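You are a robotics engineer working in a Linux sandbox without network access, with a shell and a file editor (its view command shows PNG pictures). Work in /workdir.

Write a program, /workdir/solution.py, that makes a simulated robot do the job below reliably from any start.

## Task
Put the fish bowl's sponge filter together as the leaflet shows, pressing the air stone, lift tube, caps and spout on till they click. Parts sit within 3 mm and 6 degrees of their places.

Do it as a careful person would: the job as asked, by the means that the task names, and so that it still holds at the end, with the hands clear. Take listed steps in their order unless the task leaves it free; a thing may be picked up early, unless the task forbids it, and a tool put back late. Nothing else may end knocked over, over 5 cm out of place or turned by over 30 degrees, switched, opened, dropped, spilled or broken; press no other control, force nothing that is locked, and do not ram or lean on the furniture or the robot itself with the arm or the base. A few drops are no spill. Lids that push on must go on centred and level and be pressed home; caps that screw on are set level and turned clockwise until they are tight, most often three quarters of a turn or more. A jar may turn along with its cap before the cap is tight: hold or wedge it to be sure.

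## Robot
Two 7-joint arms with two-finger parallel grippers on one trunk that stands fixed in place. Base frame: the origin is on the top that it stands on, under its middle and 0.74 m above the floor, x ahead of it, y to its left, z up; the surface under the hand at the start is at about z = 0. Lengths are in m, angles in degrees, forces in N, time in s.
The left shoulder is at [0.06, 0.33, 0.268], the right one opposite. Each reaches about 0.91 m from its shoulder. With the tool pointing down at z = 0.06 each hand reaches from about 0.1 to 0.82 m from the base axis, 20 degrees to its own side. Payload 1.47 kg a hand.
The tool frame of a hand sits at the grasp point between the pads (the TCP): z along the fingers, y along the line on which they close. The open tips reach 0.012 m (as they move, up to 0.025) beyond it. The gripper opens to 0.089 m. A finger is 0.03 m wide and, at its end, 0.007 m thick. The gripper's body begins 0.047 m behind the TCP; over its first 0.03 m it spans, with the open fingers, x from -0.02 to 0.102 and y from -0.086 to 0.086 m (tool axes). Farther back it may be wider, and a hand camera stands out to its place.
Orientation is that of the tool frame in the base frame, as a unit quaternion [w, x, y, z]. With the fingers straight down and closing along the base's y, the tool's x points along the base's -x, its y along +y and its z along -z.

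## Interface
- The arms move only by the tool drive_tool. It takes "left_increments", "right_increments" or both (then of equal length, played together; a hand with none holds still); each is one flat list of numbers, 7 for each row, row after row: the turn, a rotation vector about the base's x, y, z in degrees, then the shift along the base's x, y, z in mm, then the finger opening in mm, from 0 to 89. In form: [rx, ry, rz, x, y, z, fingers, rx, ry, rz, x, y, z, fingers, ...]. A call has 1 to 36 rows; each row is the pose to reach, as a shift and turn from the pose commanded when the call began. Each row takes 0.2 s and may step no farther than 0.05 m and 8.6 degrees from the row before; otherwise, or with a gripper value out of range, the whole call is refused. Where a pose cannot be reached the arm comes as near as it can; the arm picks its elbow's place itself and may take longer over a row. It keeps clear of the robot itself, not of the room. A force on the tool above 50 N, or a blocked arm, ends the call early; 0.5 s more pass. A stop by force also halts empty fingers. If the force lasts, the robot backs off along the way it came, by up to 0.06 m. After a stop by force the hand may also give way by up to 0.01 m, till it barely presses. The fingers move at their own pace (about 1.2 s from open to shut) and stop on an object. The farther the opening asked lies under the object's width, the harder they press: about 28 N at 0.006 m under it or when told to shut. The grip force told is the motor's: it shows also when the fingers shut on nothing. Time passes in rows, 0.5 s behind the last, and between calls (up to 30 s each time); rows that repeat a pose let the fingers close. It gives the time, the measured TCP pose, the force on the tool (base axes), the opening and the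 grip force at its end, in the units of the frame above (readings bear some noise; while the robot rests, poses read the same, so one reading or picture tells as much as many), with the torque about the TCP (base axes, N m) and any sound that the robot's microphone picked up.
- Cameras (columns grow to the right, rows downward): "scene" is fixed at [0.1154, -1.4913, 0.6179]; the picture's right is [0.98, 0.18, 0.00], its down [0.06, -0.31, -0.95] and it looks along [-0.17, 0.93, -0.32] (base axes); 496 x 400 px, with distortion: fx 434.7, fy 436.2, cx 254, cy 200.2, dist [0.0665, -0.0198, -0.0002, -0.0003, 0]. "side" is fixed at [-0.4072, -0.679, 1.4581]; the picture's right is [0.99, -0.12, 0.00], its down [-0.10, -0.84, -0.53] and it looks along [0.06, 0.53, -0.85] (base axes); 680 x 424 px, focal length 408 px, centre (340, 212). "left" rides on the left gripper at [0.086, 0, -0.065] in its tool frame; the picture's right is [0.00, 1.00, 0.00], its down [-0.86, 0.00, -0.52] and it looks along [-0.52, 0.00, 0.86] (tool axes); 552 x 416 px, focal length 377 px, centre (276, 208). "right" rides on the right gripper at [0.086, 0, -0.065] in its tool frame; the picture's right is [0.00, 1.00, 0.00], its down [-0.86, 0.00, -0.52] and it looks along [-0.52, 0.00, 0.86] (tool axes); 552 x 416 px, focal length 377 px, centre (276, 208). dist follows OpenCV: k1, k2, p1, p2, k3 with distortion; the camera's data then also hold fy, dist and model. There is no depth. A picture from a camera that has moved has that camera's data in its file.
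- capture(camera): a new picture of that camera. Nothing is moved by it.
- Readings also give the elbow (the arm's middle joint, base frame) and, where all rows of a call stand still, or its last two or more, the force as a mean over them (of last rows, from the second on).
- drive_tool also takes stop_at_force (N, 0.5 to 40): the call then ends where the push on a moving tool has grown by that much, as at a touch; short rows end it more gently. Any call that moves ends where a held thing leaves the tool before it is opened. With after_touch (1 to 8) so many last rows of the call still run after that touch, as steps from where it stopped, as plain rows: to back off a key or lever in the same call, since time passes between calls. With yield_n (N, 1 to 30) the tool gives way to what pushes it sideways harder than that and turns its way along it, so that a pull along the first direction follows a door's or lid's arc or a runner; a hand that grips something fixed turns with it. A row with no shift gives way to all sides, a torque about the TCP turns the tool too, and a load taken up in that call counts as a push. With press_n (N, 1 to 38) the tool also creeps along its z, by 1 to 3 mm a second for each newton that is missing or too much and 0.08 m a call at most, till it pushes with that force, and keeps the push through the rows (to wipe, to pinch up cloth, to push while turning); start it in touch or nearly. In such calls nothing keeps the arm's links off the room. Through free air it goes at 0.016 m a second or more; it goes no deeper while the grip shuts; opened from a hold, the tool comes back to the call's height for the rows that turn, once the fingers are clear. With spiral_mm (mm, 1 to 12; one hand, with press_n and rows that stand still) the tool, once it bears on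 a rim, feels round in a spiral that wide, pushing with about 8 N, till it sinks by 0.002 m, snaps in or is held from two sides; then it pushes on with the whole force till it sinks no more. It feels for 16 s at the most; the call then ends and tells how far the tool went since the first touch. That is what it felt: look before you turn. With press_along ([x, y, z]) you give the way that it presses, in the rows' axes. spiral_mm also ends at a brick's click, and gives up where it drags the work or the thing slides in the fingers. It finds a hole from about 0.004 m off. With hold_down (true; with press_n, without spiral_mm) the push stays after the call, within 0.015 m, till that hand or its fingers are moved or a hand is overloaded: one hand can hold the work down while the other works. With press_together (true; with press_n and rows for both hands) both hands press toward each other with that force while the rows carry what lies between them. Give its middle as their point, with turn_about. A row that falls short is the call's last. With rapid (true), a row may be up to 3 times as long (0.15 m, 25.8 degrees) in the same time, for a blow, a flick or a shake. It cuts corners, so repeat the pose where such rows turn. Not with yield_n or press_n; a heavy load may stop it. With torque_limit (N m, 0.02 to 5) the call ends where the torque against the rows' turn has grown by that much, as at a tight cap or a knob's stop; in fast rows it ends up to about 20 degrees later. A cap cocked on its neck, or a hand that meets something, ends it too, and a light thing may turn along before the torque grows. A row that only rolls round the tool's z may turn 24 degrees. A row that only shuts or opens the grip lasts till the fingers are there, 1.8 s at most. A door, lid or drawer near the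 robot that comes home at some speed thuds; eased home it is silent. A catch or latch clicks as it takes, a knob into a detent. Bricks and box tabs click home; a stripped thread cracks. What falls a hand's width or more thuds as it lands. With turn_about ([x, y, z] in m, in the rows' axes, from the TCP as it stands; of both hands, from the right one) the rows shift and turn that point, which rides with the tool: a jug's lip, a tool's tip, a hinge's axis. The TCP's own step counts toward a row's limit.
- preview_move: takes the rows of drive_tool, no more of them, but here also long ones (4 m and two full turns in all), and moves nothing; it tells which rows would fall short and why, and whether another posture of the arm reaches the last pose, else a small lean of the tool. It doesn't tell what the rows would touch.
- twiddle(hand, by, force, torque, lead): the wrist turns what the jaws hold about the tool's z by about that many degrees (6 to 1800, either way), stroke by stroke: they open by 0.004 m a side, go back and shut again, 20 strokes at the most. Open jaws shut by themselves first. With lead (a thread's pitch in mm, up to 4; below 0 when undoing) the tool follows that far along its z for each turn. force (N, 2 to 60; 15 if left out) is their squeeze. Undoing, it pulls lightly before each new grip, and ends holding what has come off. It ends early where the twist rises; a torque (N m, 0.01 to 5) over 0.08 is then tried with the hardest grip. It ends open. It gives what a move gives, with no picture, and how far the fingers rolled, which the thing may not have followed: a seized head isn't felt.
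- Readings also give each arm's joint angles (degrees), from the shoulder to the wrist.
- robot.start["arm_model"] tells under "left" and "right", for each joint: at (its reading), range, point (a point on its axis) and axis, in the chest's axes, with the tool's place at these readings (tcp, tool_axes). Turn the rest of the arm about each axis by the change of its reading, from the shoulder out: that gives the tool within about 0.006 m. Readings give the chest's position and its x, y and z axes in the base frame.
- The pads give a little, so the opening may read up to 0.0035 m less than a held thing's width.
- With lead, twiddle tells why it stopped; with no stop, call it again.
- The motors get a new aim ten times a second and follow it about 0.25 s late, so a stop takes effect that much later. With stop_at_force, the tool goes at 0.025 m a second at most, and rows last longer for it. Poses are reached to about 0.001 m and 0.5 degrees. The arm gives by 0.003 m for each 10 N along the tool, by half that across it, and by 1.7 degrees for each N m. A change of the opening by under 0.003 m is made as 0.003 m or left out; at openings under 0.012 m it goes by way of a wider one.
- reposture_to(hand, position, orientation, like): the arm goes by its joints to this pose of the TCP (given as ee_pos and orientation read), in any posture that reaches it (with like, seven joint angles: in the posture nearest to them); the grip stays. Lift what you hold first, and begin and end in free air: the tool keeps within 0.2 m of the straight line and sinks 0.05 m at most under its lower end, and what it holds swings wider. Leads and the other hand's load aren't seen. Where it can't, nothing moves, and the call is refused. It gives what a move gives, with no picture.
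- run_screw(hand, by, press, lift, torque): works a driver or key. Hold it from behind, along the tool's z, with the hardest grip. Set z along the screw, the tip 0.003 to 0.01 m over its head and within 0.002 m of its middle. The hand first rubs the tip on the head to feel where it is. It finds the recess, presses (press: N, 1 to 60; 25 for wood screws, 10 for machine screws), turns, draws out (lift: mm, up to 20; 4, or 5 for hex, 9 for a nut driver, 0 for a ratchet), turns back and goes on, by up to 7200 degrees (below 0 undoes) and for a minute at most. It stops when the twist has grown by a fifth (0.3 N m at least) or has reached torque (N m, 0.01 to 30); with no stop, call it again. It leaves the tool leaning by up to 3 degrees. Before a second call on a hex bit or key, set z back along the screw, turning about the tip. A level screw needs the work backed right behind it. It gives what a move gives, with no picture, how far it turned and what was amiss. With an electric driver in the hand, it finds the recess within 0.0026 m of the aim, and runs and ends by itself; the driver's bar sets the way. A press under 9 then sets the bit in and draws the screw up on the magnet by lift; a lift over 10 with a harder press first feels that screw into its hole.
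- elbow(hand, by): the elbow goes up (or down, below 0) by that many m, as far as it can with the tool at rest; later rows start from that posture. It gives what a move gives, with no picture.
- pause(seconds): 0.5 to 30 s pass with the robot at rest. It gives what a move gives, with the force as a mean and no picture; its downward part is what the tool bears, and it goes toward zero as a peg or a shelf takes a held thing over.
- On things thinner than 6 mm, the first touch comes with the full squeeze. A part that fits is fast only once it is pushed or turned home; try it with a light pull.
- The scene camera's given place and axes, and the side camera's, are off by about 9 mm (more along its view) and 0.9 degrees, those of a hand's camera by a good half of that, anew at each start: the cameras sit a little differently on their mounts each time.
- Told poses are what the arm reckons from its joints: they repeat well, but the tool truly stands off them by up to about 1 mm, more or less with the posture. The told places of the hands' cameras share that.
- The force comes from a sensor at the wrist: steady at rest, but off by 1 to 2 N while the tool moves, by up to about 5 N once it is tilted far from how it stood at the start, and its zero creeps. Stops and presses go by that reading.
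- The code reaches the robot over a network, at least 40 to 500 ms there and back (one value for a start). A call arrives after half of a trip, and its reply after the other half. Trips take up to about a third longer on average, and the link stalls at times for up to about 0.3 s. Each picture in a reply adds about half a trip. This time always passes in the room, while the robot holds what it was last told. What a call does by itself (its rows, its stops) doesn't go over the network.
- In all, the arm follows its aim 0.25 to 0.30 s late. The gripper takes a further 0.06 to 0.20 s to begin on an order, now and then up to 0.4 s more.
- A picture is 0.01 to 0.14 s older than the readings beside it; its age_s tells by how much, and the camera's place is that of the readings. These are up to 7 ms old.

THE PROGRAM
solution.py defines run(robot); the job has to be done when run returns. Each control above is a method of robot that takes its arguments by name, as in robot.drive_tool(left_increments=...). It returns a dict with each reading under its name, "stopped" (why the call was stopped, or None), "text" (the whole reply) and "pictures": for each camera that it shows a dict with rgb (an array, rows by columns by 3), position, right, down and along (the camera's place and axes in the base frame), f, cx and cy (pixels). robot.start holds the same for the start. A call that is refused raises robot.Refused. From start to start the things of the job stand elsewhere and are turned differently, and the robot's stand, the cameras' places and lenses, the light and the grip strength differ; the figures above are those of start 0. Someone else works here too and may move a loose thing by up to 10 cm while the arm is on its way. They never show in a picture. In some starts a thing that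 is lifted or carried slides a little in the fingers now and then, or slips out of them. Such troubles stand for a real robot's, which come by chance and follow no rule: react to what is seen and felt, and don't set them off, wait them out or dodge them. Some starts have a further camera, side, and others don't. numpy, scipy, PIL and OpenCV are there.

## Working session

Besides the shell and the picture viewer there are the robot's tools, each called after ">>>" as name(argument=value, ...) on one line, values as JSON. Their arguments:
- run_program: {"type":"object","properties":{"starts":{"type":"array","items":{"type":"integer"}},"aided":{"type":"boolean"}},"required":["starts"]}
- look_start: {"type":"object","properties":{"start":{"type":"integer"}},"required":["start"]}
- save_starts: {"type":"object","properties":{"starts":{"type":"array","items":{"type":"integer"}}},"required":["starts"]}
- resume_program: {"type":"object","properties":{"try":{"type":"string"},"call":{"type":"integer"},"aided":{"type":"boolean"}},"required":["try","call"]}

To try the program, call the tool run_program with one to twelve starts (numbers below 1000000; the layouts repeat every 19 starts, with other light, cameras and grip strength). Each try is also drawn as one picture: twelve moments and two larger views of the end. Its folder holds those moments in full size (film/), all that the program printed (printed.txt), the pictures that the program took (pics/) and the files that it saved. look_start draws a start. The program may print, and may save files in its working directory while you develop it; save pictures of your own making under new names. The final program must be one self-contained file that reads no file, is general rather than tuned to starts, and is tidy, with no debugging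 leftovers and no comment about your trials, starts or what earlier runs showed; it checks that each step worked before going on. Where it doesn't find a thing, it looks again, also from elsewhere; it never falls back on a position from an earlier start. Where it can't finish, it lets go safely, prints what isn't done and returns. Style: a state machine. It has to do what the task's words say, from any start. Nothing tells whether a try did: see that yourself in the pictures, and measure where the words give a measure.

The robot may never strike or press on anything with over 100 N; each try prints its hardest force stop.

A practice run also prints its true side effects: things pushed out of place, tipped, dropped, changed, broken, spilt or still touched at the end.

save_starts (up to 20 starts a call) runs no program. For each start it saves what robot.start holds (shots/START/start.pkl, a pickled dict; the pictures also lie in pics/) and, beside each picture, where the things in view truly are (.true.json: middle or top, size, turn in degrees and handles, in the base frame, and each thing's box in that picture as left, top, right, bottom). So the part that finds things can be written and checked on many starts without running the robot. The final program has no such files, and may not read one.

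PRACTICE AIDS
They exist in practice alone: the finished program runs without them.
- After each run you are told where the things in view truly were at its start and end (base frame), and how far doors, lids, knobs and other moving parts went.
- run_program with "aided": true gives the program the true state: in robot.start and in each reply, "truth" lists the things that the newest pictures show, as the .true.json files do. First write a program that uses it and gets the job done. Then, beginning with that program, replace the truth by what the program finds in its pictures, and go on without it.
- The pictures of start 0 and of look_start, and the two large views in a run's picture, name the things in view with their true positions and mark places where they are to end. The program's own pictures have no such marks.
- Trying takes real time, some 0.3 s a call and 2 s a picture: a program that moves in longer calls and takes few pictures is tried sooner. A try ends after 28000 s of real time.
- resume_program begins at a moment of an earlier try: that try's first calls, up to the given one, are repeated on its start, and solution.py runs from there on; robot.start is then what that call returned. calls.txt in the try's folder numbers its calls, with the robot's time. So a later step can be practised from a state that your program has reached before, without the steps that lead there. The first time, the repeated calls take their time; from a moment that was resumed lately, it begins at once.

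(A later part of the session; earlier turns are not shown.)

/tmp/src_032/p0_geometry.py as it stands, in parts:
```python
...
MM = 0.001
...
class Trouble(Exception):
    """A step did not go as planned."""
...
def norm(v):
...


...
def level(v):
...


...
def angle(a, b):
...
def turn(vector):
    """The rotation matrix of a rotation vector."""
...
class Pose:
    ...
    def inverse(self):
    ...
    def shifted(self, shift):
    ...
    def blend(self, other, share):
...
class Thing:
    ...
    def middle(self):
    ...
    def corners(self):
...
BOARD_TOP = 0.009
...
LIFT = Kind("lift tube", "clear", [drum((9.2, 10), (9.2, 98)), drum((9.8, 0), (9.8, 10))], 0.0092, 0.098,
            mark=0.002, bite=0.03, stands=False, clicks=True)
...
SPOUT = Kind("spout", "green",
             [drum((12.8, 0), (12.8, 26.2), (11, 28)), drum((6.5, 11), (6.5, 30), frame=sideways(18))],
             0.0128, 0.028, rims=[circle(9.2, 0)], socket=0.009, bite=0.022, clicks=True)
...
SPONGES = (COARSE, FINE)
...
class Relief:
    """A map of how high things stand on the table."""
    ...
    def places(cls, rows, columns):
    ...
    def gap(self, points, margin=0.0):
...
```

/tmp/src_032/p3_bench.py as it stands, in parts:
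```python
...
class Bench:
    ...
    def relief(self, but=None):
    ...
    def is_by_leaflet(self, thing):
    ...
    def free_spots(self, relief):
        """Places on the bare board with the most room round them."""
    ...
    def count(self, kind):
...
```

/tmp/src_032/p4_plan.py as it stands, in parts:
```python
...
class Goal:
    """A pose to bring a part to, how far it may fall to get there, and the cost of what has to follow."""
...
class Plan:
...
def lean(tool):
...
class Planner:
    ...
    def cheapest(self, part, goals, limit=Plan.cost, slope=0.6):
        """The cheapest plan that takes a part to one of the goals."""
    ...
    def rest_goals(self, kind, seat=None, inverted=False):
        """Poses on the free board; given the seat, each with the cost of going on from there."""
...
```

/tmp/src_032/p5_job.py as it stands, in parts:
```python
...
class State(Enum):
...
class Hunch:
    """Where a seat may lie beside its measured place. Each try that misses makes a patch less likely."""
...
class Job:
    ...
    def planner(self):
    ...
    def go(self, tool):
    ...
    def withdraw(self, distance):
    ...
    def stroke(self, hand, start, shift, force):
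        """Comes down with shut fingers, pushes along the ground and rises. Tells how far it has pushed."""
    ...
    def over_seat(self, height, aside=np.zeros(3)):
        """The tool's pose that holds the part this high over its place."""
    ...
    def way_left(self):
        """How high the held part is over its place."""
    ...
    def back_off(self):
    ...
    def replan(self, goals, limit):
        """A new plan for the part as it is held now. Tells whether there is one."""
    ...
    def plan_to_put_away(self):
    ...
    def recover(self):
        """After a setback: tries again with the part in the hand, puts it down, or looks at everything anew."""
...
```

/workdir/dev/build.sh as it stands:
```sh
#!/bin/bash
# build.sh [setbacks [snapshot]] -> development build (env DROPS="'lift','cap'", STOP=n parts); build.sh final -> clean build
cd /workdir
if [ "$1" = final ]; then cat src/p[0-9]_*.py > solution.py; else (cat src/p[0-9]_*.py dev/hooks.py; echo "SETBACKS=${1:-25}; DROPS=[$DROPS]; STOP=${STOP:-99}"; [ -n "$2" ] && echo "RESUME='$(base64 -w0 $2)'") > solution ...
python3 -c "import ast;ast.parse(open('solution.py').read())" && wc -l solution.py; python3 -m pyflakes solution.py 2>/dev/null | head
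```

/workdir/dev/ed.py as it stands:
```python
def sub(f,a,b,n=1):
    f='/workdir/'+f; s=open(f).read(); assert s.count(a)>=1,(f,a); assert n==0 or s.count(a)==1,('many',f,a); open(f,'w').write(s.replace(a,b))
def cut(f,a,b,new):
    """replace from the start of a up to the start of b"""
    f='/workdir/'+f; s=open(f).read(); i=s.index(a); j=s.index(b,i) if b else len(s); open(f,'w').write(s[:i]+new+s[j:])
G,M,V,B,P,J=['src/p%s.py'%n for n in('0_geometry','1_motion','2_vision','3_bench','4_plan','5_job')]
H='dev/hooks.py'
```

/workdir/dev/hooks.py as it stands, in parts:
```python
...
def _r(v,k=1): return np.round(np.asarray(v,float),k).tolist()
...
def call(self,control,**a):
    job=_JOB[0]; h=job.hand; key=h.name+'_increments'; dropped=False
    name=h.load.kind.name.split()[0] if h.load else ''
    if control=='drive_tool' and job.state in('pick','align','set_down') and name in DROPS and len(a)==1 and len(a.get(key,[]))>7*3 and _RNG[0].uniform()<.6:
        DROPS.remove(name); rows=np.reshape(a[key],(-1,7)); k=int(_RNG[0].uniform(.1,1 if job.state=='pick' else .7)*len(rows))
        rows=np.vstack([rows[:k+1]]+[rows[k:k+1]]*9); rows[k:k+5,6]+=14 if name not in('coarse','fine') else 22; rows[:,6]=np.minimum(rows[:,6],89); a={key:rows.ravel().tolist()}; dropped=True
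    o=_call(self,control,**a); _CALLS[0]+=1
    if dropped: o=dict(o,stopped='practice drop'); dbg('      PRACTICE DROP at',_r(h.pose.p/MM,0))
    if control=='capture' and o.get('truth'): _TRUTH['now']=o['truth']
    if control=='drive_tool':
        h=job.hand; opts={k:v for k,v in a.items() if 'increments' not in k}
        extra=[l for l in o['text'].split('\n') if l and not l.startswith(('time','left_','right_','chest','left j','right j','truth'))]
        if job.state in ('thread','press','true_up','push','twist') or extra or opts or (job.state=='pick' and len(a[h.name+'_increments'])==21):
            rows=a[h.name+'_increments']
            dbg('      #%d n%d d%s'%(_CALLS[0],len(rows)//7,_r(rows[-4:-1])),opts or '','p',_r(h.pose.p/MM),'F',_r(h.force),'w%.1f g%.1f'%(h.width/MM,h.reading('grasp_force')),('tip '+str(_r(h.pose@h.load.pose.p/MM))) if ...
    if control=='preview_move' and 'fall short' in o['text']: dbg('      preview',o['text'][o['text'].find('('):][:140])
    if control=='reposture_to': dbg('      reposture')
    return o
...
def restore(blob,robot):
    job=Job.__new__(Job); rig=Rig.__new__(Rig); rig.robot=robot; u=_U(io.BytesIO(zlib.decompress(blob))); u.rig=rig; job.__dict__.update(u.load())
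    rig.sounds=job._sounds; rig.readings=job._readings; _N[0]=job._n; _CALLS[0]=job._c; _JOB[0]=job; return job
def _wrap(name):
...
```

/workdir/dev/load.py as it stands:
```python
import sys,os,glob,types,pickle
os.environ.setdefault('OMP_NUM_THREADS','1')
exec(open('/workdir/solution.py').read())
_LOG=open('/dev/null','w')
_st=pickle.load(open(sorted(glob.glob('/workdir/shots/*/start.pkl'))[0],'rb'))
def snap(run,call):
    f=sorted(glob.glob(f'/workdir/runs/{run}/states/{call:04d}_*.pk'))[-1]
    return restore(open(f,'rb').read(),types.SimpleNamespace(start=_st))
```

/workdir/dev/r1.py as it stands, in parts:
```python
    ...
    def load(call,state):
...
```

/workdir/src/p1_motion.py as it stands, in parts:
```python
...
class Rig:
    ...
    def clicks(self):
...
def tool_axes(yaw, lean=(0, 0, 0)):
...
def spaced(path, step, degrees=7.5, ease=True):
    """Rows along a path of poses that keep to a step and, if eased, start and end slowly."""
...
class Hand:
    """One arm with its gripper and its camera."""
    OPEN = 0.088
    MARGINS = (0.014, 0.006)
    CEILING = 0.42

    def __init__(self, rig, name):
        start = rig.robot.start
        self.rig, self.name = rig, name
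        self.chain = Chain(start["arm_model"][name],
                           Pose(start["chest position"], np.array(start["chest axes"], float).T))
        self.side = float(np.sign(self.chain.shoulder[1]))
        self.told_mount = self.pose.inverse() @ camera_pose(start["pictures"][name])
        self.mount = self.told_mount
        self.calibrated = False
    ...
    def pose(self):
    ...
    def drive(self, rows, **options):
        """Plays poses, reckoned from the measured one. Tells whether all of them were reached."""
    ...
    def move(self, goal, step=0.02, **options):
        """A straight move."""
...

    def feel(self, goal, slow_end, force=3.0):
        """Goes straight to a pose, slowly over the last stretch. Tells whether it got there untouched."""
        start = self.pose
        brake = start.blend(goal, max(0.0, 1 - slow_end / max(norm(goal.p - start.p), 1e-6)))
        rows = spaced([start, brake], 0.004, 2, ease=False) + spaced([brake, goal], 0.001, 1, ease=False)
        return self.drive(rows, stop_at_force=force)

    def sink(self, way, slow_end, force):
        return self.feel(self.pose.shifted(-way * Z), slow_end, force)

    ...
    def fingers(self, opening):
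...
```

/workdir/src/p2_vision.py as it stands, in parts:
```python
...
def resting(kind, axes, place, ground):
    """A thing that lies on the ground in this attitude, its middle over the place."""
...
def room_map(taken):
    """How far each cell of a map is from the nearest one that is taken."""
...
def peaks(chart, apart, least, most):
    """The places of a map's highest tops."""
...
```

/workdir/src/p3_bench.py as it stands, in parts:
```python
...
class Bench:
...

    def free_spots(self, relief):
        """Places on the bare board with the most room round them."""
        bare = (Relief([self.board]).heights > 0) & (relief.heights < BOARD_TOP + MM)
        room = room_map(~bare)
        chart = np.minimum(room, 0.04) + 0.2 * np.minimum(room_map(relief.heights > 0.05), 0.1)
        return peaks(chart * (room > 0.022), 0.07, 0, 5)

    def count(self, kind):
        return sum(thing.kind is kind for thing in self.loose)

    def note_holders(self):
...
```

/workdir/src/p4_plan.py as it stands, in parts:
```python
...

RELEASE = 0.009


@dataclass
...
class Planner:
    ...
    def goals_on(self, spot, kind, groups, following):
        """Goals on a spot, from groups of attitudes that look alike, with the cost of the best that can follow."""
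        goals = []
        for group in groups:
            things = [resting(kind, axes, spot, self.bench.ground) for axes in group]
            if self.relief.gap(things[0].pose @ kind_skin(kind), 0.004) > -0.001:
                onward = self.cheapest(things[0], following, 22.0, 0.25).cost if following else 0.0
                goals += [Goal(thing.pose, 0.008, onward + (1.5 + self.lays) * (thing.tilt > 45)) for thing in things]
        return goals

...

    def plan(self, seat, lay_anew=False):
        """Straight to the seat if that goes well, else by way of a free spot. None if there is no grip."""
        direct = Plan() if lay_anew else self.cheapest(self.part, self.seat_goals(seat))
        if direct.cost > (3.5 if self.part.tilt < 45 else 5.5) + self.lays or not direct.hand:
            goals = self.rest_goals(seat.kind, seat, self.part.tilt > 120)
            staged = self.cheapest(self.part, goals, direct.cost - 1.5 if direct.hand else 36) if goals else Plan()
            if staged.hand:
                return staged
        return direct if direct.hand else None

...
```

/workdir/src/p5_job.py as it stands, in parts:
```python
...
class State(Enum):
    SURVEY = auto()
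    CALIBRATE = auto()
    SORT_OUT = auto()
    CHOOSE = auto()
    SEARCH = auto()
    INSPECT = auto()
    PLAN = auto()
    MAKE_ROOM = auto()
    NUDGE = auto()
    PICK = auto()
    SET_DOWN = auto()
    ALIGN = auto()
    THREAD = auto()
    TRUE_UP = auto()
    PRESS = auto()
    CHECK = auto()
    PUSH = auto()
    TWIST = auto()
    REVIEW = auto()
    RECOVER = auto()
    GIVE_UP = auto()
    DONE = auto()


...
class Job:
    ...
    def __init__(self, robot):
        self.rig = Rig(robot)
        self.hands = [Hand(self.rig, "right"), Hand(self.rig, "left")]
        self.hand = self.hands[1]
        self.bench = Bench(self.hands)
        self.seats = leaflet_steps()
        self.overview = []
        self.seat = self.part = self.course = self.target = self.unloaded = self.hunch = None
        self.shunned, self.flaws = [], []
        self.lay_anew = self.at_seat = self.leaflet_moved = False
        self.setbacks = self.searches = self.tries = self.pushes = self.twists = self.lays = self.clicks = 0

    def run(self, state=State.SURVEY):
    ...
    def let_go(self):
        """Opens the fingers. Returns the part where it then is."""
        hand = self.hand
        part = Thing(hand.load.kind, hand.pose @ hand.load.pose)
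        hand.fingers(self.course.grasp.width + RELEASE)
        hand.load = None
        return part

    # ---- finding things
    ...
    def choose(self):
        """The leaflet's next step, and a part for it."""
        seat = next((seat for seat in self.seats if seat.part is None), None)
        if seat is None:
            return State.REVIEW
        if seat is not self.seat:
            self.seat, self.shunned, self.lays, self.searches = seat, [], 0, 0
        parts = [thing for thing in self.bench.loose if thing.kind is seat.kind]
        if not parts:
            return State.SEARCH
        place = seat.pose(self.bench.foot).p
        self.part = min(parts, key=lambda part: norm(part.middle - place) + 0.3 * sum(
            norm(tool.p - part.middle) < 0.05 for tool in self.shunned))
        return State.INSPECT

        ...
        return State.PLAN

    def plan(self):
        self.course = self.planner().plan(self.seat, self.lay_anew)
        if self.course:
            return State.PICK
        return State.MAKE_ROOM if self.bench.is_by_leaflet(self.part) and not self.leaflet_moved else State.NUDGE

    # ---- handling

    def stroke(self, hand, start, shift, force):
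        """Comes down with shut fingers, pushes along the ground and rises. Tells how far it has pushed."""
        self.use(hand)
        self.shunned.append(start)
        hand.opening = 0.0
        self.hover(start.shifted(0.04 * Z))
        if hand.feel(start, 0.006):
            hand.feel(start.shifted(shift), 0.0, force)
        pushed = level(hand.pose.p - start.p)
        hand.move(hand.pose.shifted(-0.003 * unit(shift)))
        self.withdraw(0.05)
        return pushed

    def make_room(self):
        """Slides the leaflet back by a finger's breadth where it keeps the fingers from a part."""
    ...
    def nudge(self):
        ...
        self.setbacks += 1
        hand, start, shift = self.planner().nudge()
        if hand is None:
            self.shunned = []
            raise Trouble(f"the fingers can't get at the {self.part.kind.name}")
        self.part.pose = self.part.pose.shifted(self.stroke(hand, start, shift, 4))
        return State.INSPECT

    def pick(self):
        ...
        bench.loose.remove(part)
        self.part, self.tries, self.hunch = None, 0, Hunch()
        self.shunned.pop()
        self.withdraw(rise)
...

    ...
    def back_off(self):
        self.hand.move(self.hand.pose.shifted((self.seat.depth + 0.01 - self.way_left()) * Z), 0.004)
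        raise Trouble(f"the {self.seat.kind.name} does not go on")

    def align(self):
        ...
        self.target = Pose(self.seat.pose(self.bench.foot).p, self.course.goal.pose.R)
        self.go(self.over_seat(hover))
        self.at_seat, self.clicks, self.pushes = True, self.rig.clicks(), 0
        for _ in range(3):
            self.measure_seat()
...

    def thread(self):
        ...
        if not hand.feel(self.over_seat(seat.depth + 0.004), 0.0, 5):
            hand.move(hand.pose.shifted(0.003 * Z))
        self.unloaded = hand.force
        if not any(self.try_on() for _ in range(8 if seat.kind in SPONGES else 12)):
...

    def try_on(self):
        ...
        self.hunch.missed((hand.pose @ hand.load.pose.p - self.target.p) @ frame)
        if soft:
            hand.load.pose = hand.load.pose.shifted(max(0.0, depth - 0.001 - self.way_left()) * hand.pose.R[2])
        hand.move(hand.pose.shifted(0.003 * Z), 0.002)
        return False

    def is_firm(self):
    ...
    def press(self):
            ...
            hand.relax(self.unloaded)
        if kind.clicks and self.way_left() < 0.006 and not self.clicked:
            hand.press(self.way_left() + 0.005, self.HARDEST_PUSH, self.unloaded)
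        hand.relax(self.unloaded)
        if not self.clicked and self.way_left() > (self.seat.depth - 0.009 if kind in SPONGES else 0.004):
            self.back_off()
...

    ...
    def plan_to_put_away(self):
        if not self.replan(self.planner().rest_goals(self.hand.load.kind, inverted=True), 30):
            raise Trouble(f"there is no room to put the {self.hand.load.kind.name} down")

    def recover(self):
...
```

```bash
cd /workdir; grep -h -A1 "^THREAD" runs/03[12]_start*/log.txt | grep -c "stopped in row"; cat > /tmp/e.py <<'E'
exec(open('/workdir/dev/ed.py').read())
cut(M,'    def feel(self, goal, slow_end, force=3.0):','    def sink(','''    def feel(self, goal, slow_end, force=LIGHT_TOUCH):
        """Goes straight to a pose, slowly over the last stretch. Tells whether it got there untouched.

        A light touch before that stretch may be the sensor's noise, so it has to be felt twice.
        """
        for _ in range(2):
            start = self.pose
            brake = start.blend(goal, max(0.0, 1 - slow_end / max(norm(goal.p - start.p), 1e-6)))
            rows = spaced([start, brake], 0.004, 2, ease=False) + spaced([brake, goal], 0.001, 1, ease=False)
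            if self.drive(rows, stop_at_force=force):
                return True
            if force > self.LIGHT_TOUCH or norm(goal.p - self.pose.p) < slow_end + 0.003:
                break
        return False

''')
sub(M,'''    CEILING = 0.42
''','''    CEILING = 0.42
    LIGHT_TOUCH = 3.0
''')
cut(B,'    def free_spots(','    def count(','''    def free_spots(self, relief):
        """Places on the bare board with the most room round them, those that the arms reach best first."""
        bare = (Relief([self.board]).heights > 0) & (relief.heights < BOARD_TOP + MM)
        room = room_map(~bare)
        x, y, _ = np.moveaxis(Relief.places(*np.indices(Relief.SHAPE)), -1, 0)
        chart = (np.minimum(room, 0.04) + 0.2 * np.minimum(room_map(relief.heights > 0.05), 0.1)
                 - 0.04 * np.abs(x - 0.34) - 0.02 * np.abs(np.abs(y) - 0.15))
        return peaks((chart * (room > 0.022)).astype(np.float32), 0.08, 0, 6)

''')
sub(P,'''    def plan(self, seat, lay_anew=False):''','''    def makeshift_goals(self, held):
        """Poses on the free board for a part that can't be stood or laid from its grip, the flattest first."""
        attitudes = [tool_axes(yaw) @ turn(degrees * Y) @ held.pose.R
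                     for yaw in range(0, 360, 30) for degrees in (-45, -25, 0, 25, 45)]
        things = [resting(held.kind, axes, spot, self.bench.ground)
                  for spot in self.bench.free_spots(self.relief) for axes in attitudes]
        return [Goal(thing.pose, 0.02, thing.middle[2] / 0.005) for thing in things
                if self.relief.gap(thing.corners, 0.004) > -0.001]

    def removal(self):
        """A plan that takes the part to a free spot well away from where it is. None if there is none."""
        goals = [goal for goal in self.rest_goals(self.part.kind, inverted=self.part.tilt > 120)
                 if norm(level(goal.pose.p - self.part.middle)) > 0.1]
        plan = self.cheapest(self.part, goals, 25) if goals else Plan()
        return plan if plan.hand else None

    def plan(self, seat, lay_anew=False):''')
sub(J,'''    NUDGE = auto()
''','''    NUDGE = auto()
    CLEAR_AWAY = auto()
''')
sub(J,'''        self.setbacks = self.searches = self.tries = self.pushes = self.twists = self.lays = self.clicks = 0
''','''        self.setbacks = self.searches = self.nudges = self.lays = 0
        self.tries = self.pushes = self.twists = self.clicks = 0
''')
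sub(J,"            self.seat, self.shunned, self.lays, self.searches = seat, [], 0, 0\n","            self.seat, self.shunned = seat, []\n            self.searches = self.nudges = self.lays = 0\n")
cut(J,'    def plan(self):','    # ---- handling','''    def plan(self):
        """Finds a way to handle the part, or else a way to make room for the fingers."""
        if self.part.kind is not self.seat.kind:
            self.course = self.planner().removal()
            return State.PICK if self.course else State.CHOOSE
        self.course = self.planner().plan(self.seat, self.lay_anew)
        if self.course:
            return State.PICK
        if self.bench.is_by_leaflet(self.part) and not self.leaflet_moved:
            return State.MAKE_ROOM
        self.nudges += 1
        return State.NUDGE if self.nudges % 3 else State.CLEAR_AWAY

''')
sub(J,'''            self.shunned = []
            raise Trouble(f"the fingers can't get at the {self.part.kind.name}")
        self.part.pose = self.part.pose.shifted(self.stroke(hand, start, shift, 4))
        return State.INSPECT
''','''            return State.CLEAR_AWAY
        self.part.pose = self.part.pose.shifted(self.stroke(hand, start, shift, 4))
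        return State.INSPECT

    def clear_away(self):
        """Turns to the loose neighbour that is most in the way of the fingers, to put it elsewhere."""
        part, self.shunned = self.part, []
        looming = {thing: thing.corners[:, 2].max() / norm(level(thing.middle - part.middle))
                   for thing in self.bench.loose if thing.kind is not part.kind}
        self.setbacks += 1
        if max(looming.values(), default=0) < 0.6:
            raise Trouble(f"the fingers can't get at the {part.kind.name}")
        self.part = max(looming, key=looming.get)
        return State.INSPECT
''')
sub(J,'''            hand.load = None
            raise Trouble(f"the {kind.name} is no longer between the fingers")''','''            hand.load = None
            self.at_seat |= kind is self.seat.kind and norm(level(pads - self.seat.pose(self.bench.foot).p)) < 0.04
            raise Trouble(f"the {kind.name} is no longer between the fingers")''')
sub(J,'''        self.withdraw(0.05)
        return State.INSPECT

    def measure_seat''','''        self.withdraw(0.05)
        return State.INSPECT if self.part.kind is self.seat.kind else State.CHOOSE

    def measure_seat''')
sub(J,'''        self.part, self.tries, self.hunch = None, 0, Hunch()
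''','''        self.part, self.tries, self.hunch, self.clicks = None, 0, Hunch(), self.rig.clicks()
''')
sub(J,'''        self.go(self.over_seat(hover))
        self.at_seat, self.clicks, self.pushes = True, self.rig.clicks(), 0
''','''        self.clicks, self.pushes = self.rig.clicks(), 0
        self.go(self.over_seat(hover))
        self.at_seat = True
''')
sub(J,'''            hand.move(hand.pose.shifted(0.003 * Z))
        self.unloaded = hand.force''','''            self.learn_height()
        self.unloaded = hand.force''')
sub(J,'''        if soft:
            hand.load.pose = hand.load.pose.shifted(max(0.0, depth - 0.001 - self.way_left()) * hand.pose.R[2])
        hand.move(hand.pose.shifted(0.003 * Z), 0.002)
        return False
''','''        self.learn_height()
        hand.move(hand.pose.shifted(0.003 * Z), 0.002)
        return False

    def learn_height(self):
        """A touch on the seat's rim tells how far the part has slid; after a long slide it is lined up anew."""
        hand, slid = self.hand, self.way_left() - self.seat.depth
        if slid < 0.02:
            hand.load.pose = hand.load.pose.shifted((np.clip(slid, -MM, MM) - slid) * hand.pose.R[2])
        if slid > 0.003:
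            self.back_off()
''')
sub(J,'''        if kind.clicks and self.way_left() < 0.006 and not self.clicked:''','''        if kind.clicks and self.way_left() < 0.016 and not self.clicked:''')
sub(J,'''self.way_left() > (self.seat.depth - 0.009 if kind in SPONGES else 0.004):''','''self.way_left() > (0.004 if kind.clicks else self.seat.depth - 0.009):''')
sub(J,'''        if not self.replan(self.planner().rest_goals(self.hand.load.kind, inverted=True), 30):
            raise Trouble(f"there is no room to put the {self.hand.load.kind.name} down")
''','''        planner, held = self.planner(), self.hand.load
        if not (self.replan(planner.rest_goals(held.kind, inverted=True), 30)
                or self.replan(planner.makeshift_goals(held), 40)):
            raise Trouble(f"there is no room to put the {held.kind.name} down")
''')
sub(J,'''        self.hand.move(self.hand.pose.shifted((self.seat.depth + 0.01 - self.way_left()) * Z), 0.004)''','''        self.hand.move(self.hand.pose.shifted(max(0.005, self.seat.depth + 0.01 - self.way_left()) * Z), 0.004)''')
sub(H,"('time','left_','right_','chest','left j','right j','truth'))]","('time','left_','right_','chest','left j','right j','truth','stops so far'))]")
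sub(H,"rig.sounds=job._sounds;","job.__dict__.setdefault('nudges',0); rig.sounds=job._sounds;")
E
python3 /tmp/e.py; dev/build.sh; cat > /tmp/t.py <<'E'
exec(open('/workdir/dev/load.py').read())
def show(p,t0):
    if not p or not p.hand: print('  none'); return
    g=p.grasp; tl=p.goal.pose@g.held.pose.inverse()
    print('  plan %s %s cost %.1f g%.1f lean %.0f/%.0f fall %.0f cpu %.1f'%(p.hand.name,'SEAT' if p.goal.seat else 'rest%s%d'%(_r(p.goal.pose.p[:2],2),angle(p.goal.pose.axis,Z)),p.cost,g.cost,lean(g.tool),lean(tl),p.fall/MM,time.process_time()-t0))
job=snap('033_start60',822); pl=job.planner(); print(np.round(job.bench.free_spots(pl.relief),2)[:,:2].tolist()); t0=time.process_time(); show(pl.plan(job.seat),t0)
job=snap('033_start60',837); t0=time.process_time(); job.plan_to_put_away(); show(job.course,t0)
job=snap('033_start65',130); print(job.clear_away(),job.part.kind.name); t0=time.process_time(); show(job.planner().removal(),t0)
job=snap('033_start65',130); job.bench.loose=[t for t in job.bench.loose if t.kind is not LIFT]; t0=time.process_time(); show(job.planner().plan(job.seat),t0)
for f in sorted(glob.glob('/workdir/runs/033_start57/states/*recover.pk'))[-1:]:
    job=restore(open(f,'rb').read(),types.SimpleNamespace(start=_st)); t0=time.process_time(); job.plan_to_put_away(); show(job.course,t0)
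E
OMP_NUM_THREADS=1 python3 /tmp/t.py
```

```text
3
2609 solution.py
[[0.32, 0.15], [0.32, -0.17], [0.24, 0.15], [0.29, -0.24], [0.24, -0.17], [0.2, -0.24]]
  plan left rest[0.29, -0.24]180 cost 22.1 g0.0 lean 5/5 fall 0 cpu 17.1
  plan left rest[0.31, -0.17]89 cost 4.8 g0.0 lean 5/25 fall 0 cpu 0.3Traceback (most recent call last):
  File "/tmp/t.py", line 8, in <module>
    job=snap('033_start65',130); print(job.clear_away(),job.part.kind.name); t0=time.process_time(); show(job.planner().removal(),t0)
                                       ~~~~~~~~~~~~~~^^
  File "<string>", line 2583, in g
FileNotFoundError: [Errno 2] No such file or directory: 'states/0130_clear_away.pk'
```

```bash
cd /workdir; cat > /tmp/t0.py <<'E'
exec(open('/workdir/dev/load.py').read())
os.makedirs('/tmp/w/states',exist_ok=True); os.makedirs('/tmp/w/ov',exist_ok=True); os.chdir('/tmp/w')
def show(p,t0=0):
    if not p or not p.hand: print('  none'); return
    g=p.grasp; tl=p.goal.pose@g.held.pose.inverse()
    print('  plan %s %s cost %.1f (onward %.1f) g%.1f w%.0f lean %.0f/%.0f fall %.0f cpu %.1f'%(p.hand.name,'SEAT' if p.goal.seat else 'rest%s%d'%(_r(p.goal.pose.p[:2],2),angle(p.goal.pose.axis,Z)),p.cost,p.goal.onward,g.cost,g.width/MM,lean(g.tool),lean(tl),p.fall/MM,time.process_time()-t0))
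E
cat > /tmp/t.py <<'E'
exec(open('/tmp/t0.py').read())
job=snap('033_start60',822); pl=job.planner()
goals=pl.rest_goals(SPOUT,job.seat,True)
import collections; d=collections.defaultdict(list)
for g in goals: d[(tuple(_r((g.pose@SPOUT.middle)[:2],2)),round(angle(g.pose.axis,Z)))].append(round(g.onward,1))
for k,v in d.items(): print(k,sorted(v)[::max(1,len(v)//8)])
show(pl.cheapest(job.part,[replace(g,onward=0) for g in goals if 80<angle(g.pose.axis,Z)<100],36))
job=snap('033_start65',130); print(job.clear_away(),job.part.kind.name); t0=time.process_time(); show(job.planner().removal(),t0)
job=snap('033_start65',130); job.bench.loose=[t for t in job.bench.loose if t.kind is not LIFT]; t0=time.process_time(); show(job.planner().plan(job.seat),t0)
for f in sorted(glob.glob('/workdir/runs/033_start57/states/*recover.pk'))[-1:]:
    job=restore(open(f,'rb').read(),types.SimpleNamespace(start=_st)); t0=time.process_time(); job.plan_to_put_away(); show(job.course,t0)
E
OMP_NUM_THREADS=1 python3 /tmp/t.py
```

```text
((0.32, 0.15), 0) [np.float64(0.4), np.float64(0.6), np.float64(0.6), np.float64(0.9), np.float64(0.9), np.float64(1.1), np.float64(1.2), np.float64(1.3), np.float64(1.4), np.float64(1.6), np.float64(1.6), np.float64(1.8)]
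((0.32, 0.15), 90) [np.float64(14.8), np.float64(17.1), 25.5, 25.5, 25.5, 25.5, 25.5, 25.5]
((0.32, 0.15), 180) [25.5, 25.5, 25.5, 25.5, 25.5, 25.5, 25.5, 25.5, 25.5, 25.5, 25.5, 25.5]
((0.32, -0.17), 0) [np.float64(0.2), np.float64(0.2), np.float64(0.2), np.float64(0.2), np.float64(0.5), np.float64(0.5), np.float64(0.6), np.float64(0.6), np.float64(0.6), np.float64(1.0), np.float64(1.0), np.float64(1.0)]
((0.32, -0.17), 90) [np.float64(11.9), np.float64(15.2), 25.5, 25.5, 25.5, 25.5, 25.5, 25.5]
((0.32, -0.17), 180) [25.5, 25.5, 25.5, 25.5, 25.5, 25.5, 25.5, 25.5, 25.5, 25.5, 25.5, 25.5]
((0.24, 0.15), 0) [np.float64(1.1), np.float64(1.4), np.float64(1.4), np.float64(1.4), np.float64(1.4), np.float64(1.4), np.float64(1.4), np.float64(1.4), np.float64(1.6), np.float64(1.7), np.float64(2.2), np.float64(2.2)]
((0.24, 0.15), 90) [np.float64(11.6), np.float64(15.5), 25.5, 25.5, 25.5, 25.5, 25.5, 25.5]
((0.24, 0.15), 180) [np.float64(22.3), 25.5, 25.5, 25.5, 25.5, 25.5, 25.5, 25.5, 25.5, 25.5, 25.5, 25.5]
((0.29, -0.24), 0) [np.float64(0.2), np.float64(0.2), np.float64(0.2), np.float64(0.2), np.float64(0.2), np.float64(0.2), np.float64(0.2), np.float64(0.2), np.float64(0.2), np.float64(0.6), np.float64(1.0), np.float64(1.0)]
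((0.29, -0.24), 90) [np.float64(10.9), np.float64(11.3), np.float64(12.7), np.float64(14.1), 25.5, 25.5, 25.5, 25.5]
((0.29, -0.24), 180) [np.float64(22.0), np.float64(23.0), np.float64(23.3), np.float64(23.5), np.float64(24.3), 25.5, 25.5, 25.5, 25.5, 25.5, 25.5, 25.5]
((0.24, -0.17), 0) [np.float64(0.2), np.float64(0.2), np.float64(0.2), np.float64(0.2), np.float64(0.2), np.float64(0.2), np.float64(0.2), np.float64(0.2), np.float64(0.4), np.float64(1.0), np.float64(1.0), np.float64(1.0)]
((0.24, -0.17), 90) [np.float64(11.0), 25.5, 25.5, 25.5, 25.5, 25.5, 25.5, 25.5]
((0.24, -0.17), 180) [25.5, 25.5, 25.5, 25.5, 25.5, 25.5, 25.5, 25.5, 25.5, 25.5, 25.5, 25.5]
((0.2, -0.24), 0) [np.float64(0.4), np.float64(0.4), np.float64(0.4), np.float64(0.4), np.float64(0.4), np.float64(0.5), np.float64(0.6), np.float64(1.2), np.float64(1.2), np.float64(1.2), np.float64(1.2), np.float64(1.3)]
((0.2, -0.24), 90) [np.float64(10.3), np.float64(11.3), np.float64(12.9), np.float64(14.2), 25.5, 25.5, 25.5, 25.5]
((0.2, -0.24), 180) [np.float64(24.1), np.float64(24.3), 25.5, 25.5, 25.5, 25.5, 25.5, 25.5, 25.5, 25.5, 25.5, 25.5]
  plan left rest[0.26, 0.15]90 cost 12.3 (onward 0.0) g1.6 w43 lean 50/40 fall 3 cpu 17.1
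State.INSPECT lift tube
  plan right rest[0.32, -0.11]90 cost 5.3 (onward 2.5) g0.0 w18 lean 50/40 fall 7 cpu 1.4
  plan right rest[0.32, 0.03]90 cost 10.1 (onward 6.9) g3.1 w10 lean 0/0 fall 0 cpu 9.6
  plan left rest[0.24, -0.21]51 cost 10.2 (onward 9.4) g0.0 w18 lean 0/45 fall 0 cpu 0.3
```

```bash
cd /workdir; cat > /tmp/e.py <<'E'
exec(open('/workdir/dev/ed.py').read())
sub(P,'''                onward = self.cheapest(things[0], following, 22.0, 0.25).cost if following else 0.0
''','''                sequel = self.cheapest(things[0], following, 22.0, 0.25) if following else Plan(cost=0.0)
                onward = sequel.cost if sequel.hand or not following else DEAD_END
''')
sub(P,"direct.cost - 1.5 if direct.hand else 36)","direct.cost - 1.5 if direct.hand else DEAD_END + 14)")
sub(P,"RELEASE = 0.009\n","RELEASE = 0.009\nDEAD_END = 28.0\n")
E
python3 /tmp/e.py; dev/build.sh; cp /tmp/t0.py dev/t0.py
```

```text
2611 solution.py
```

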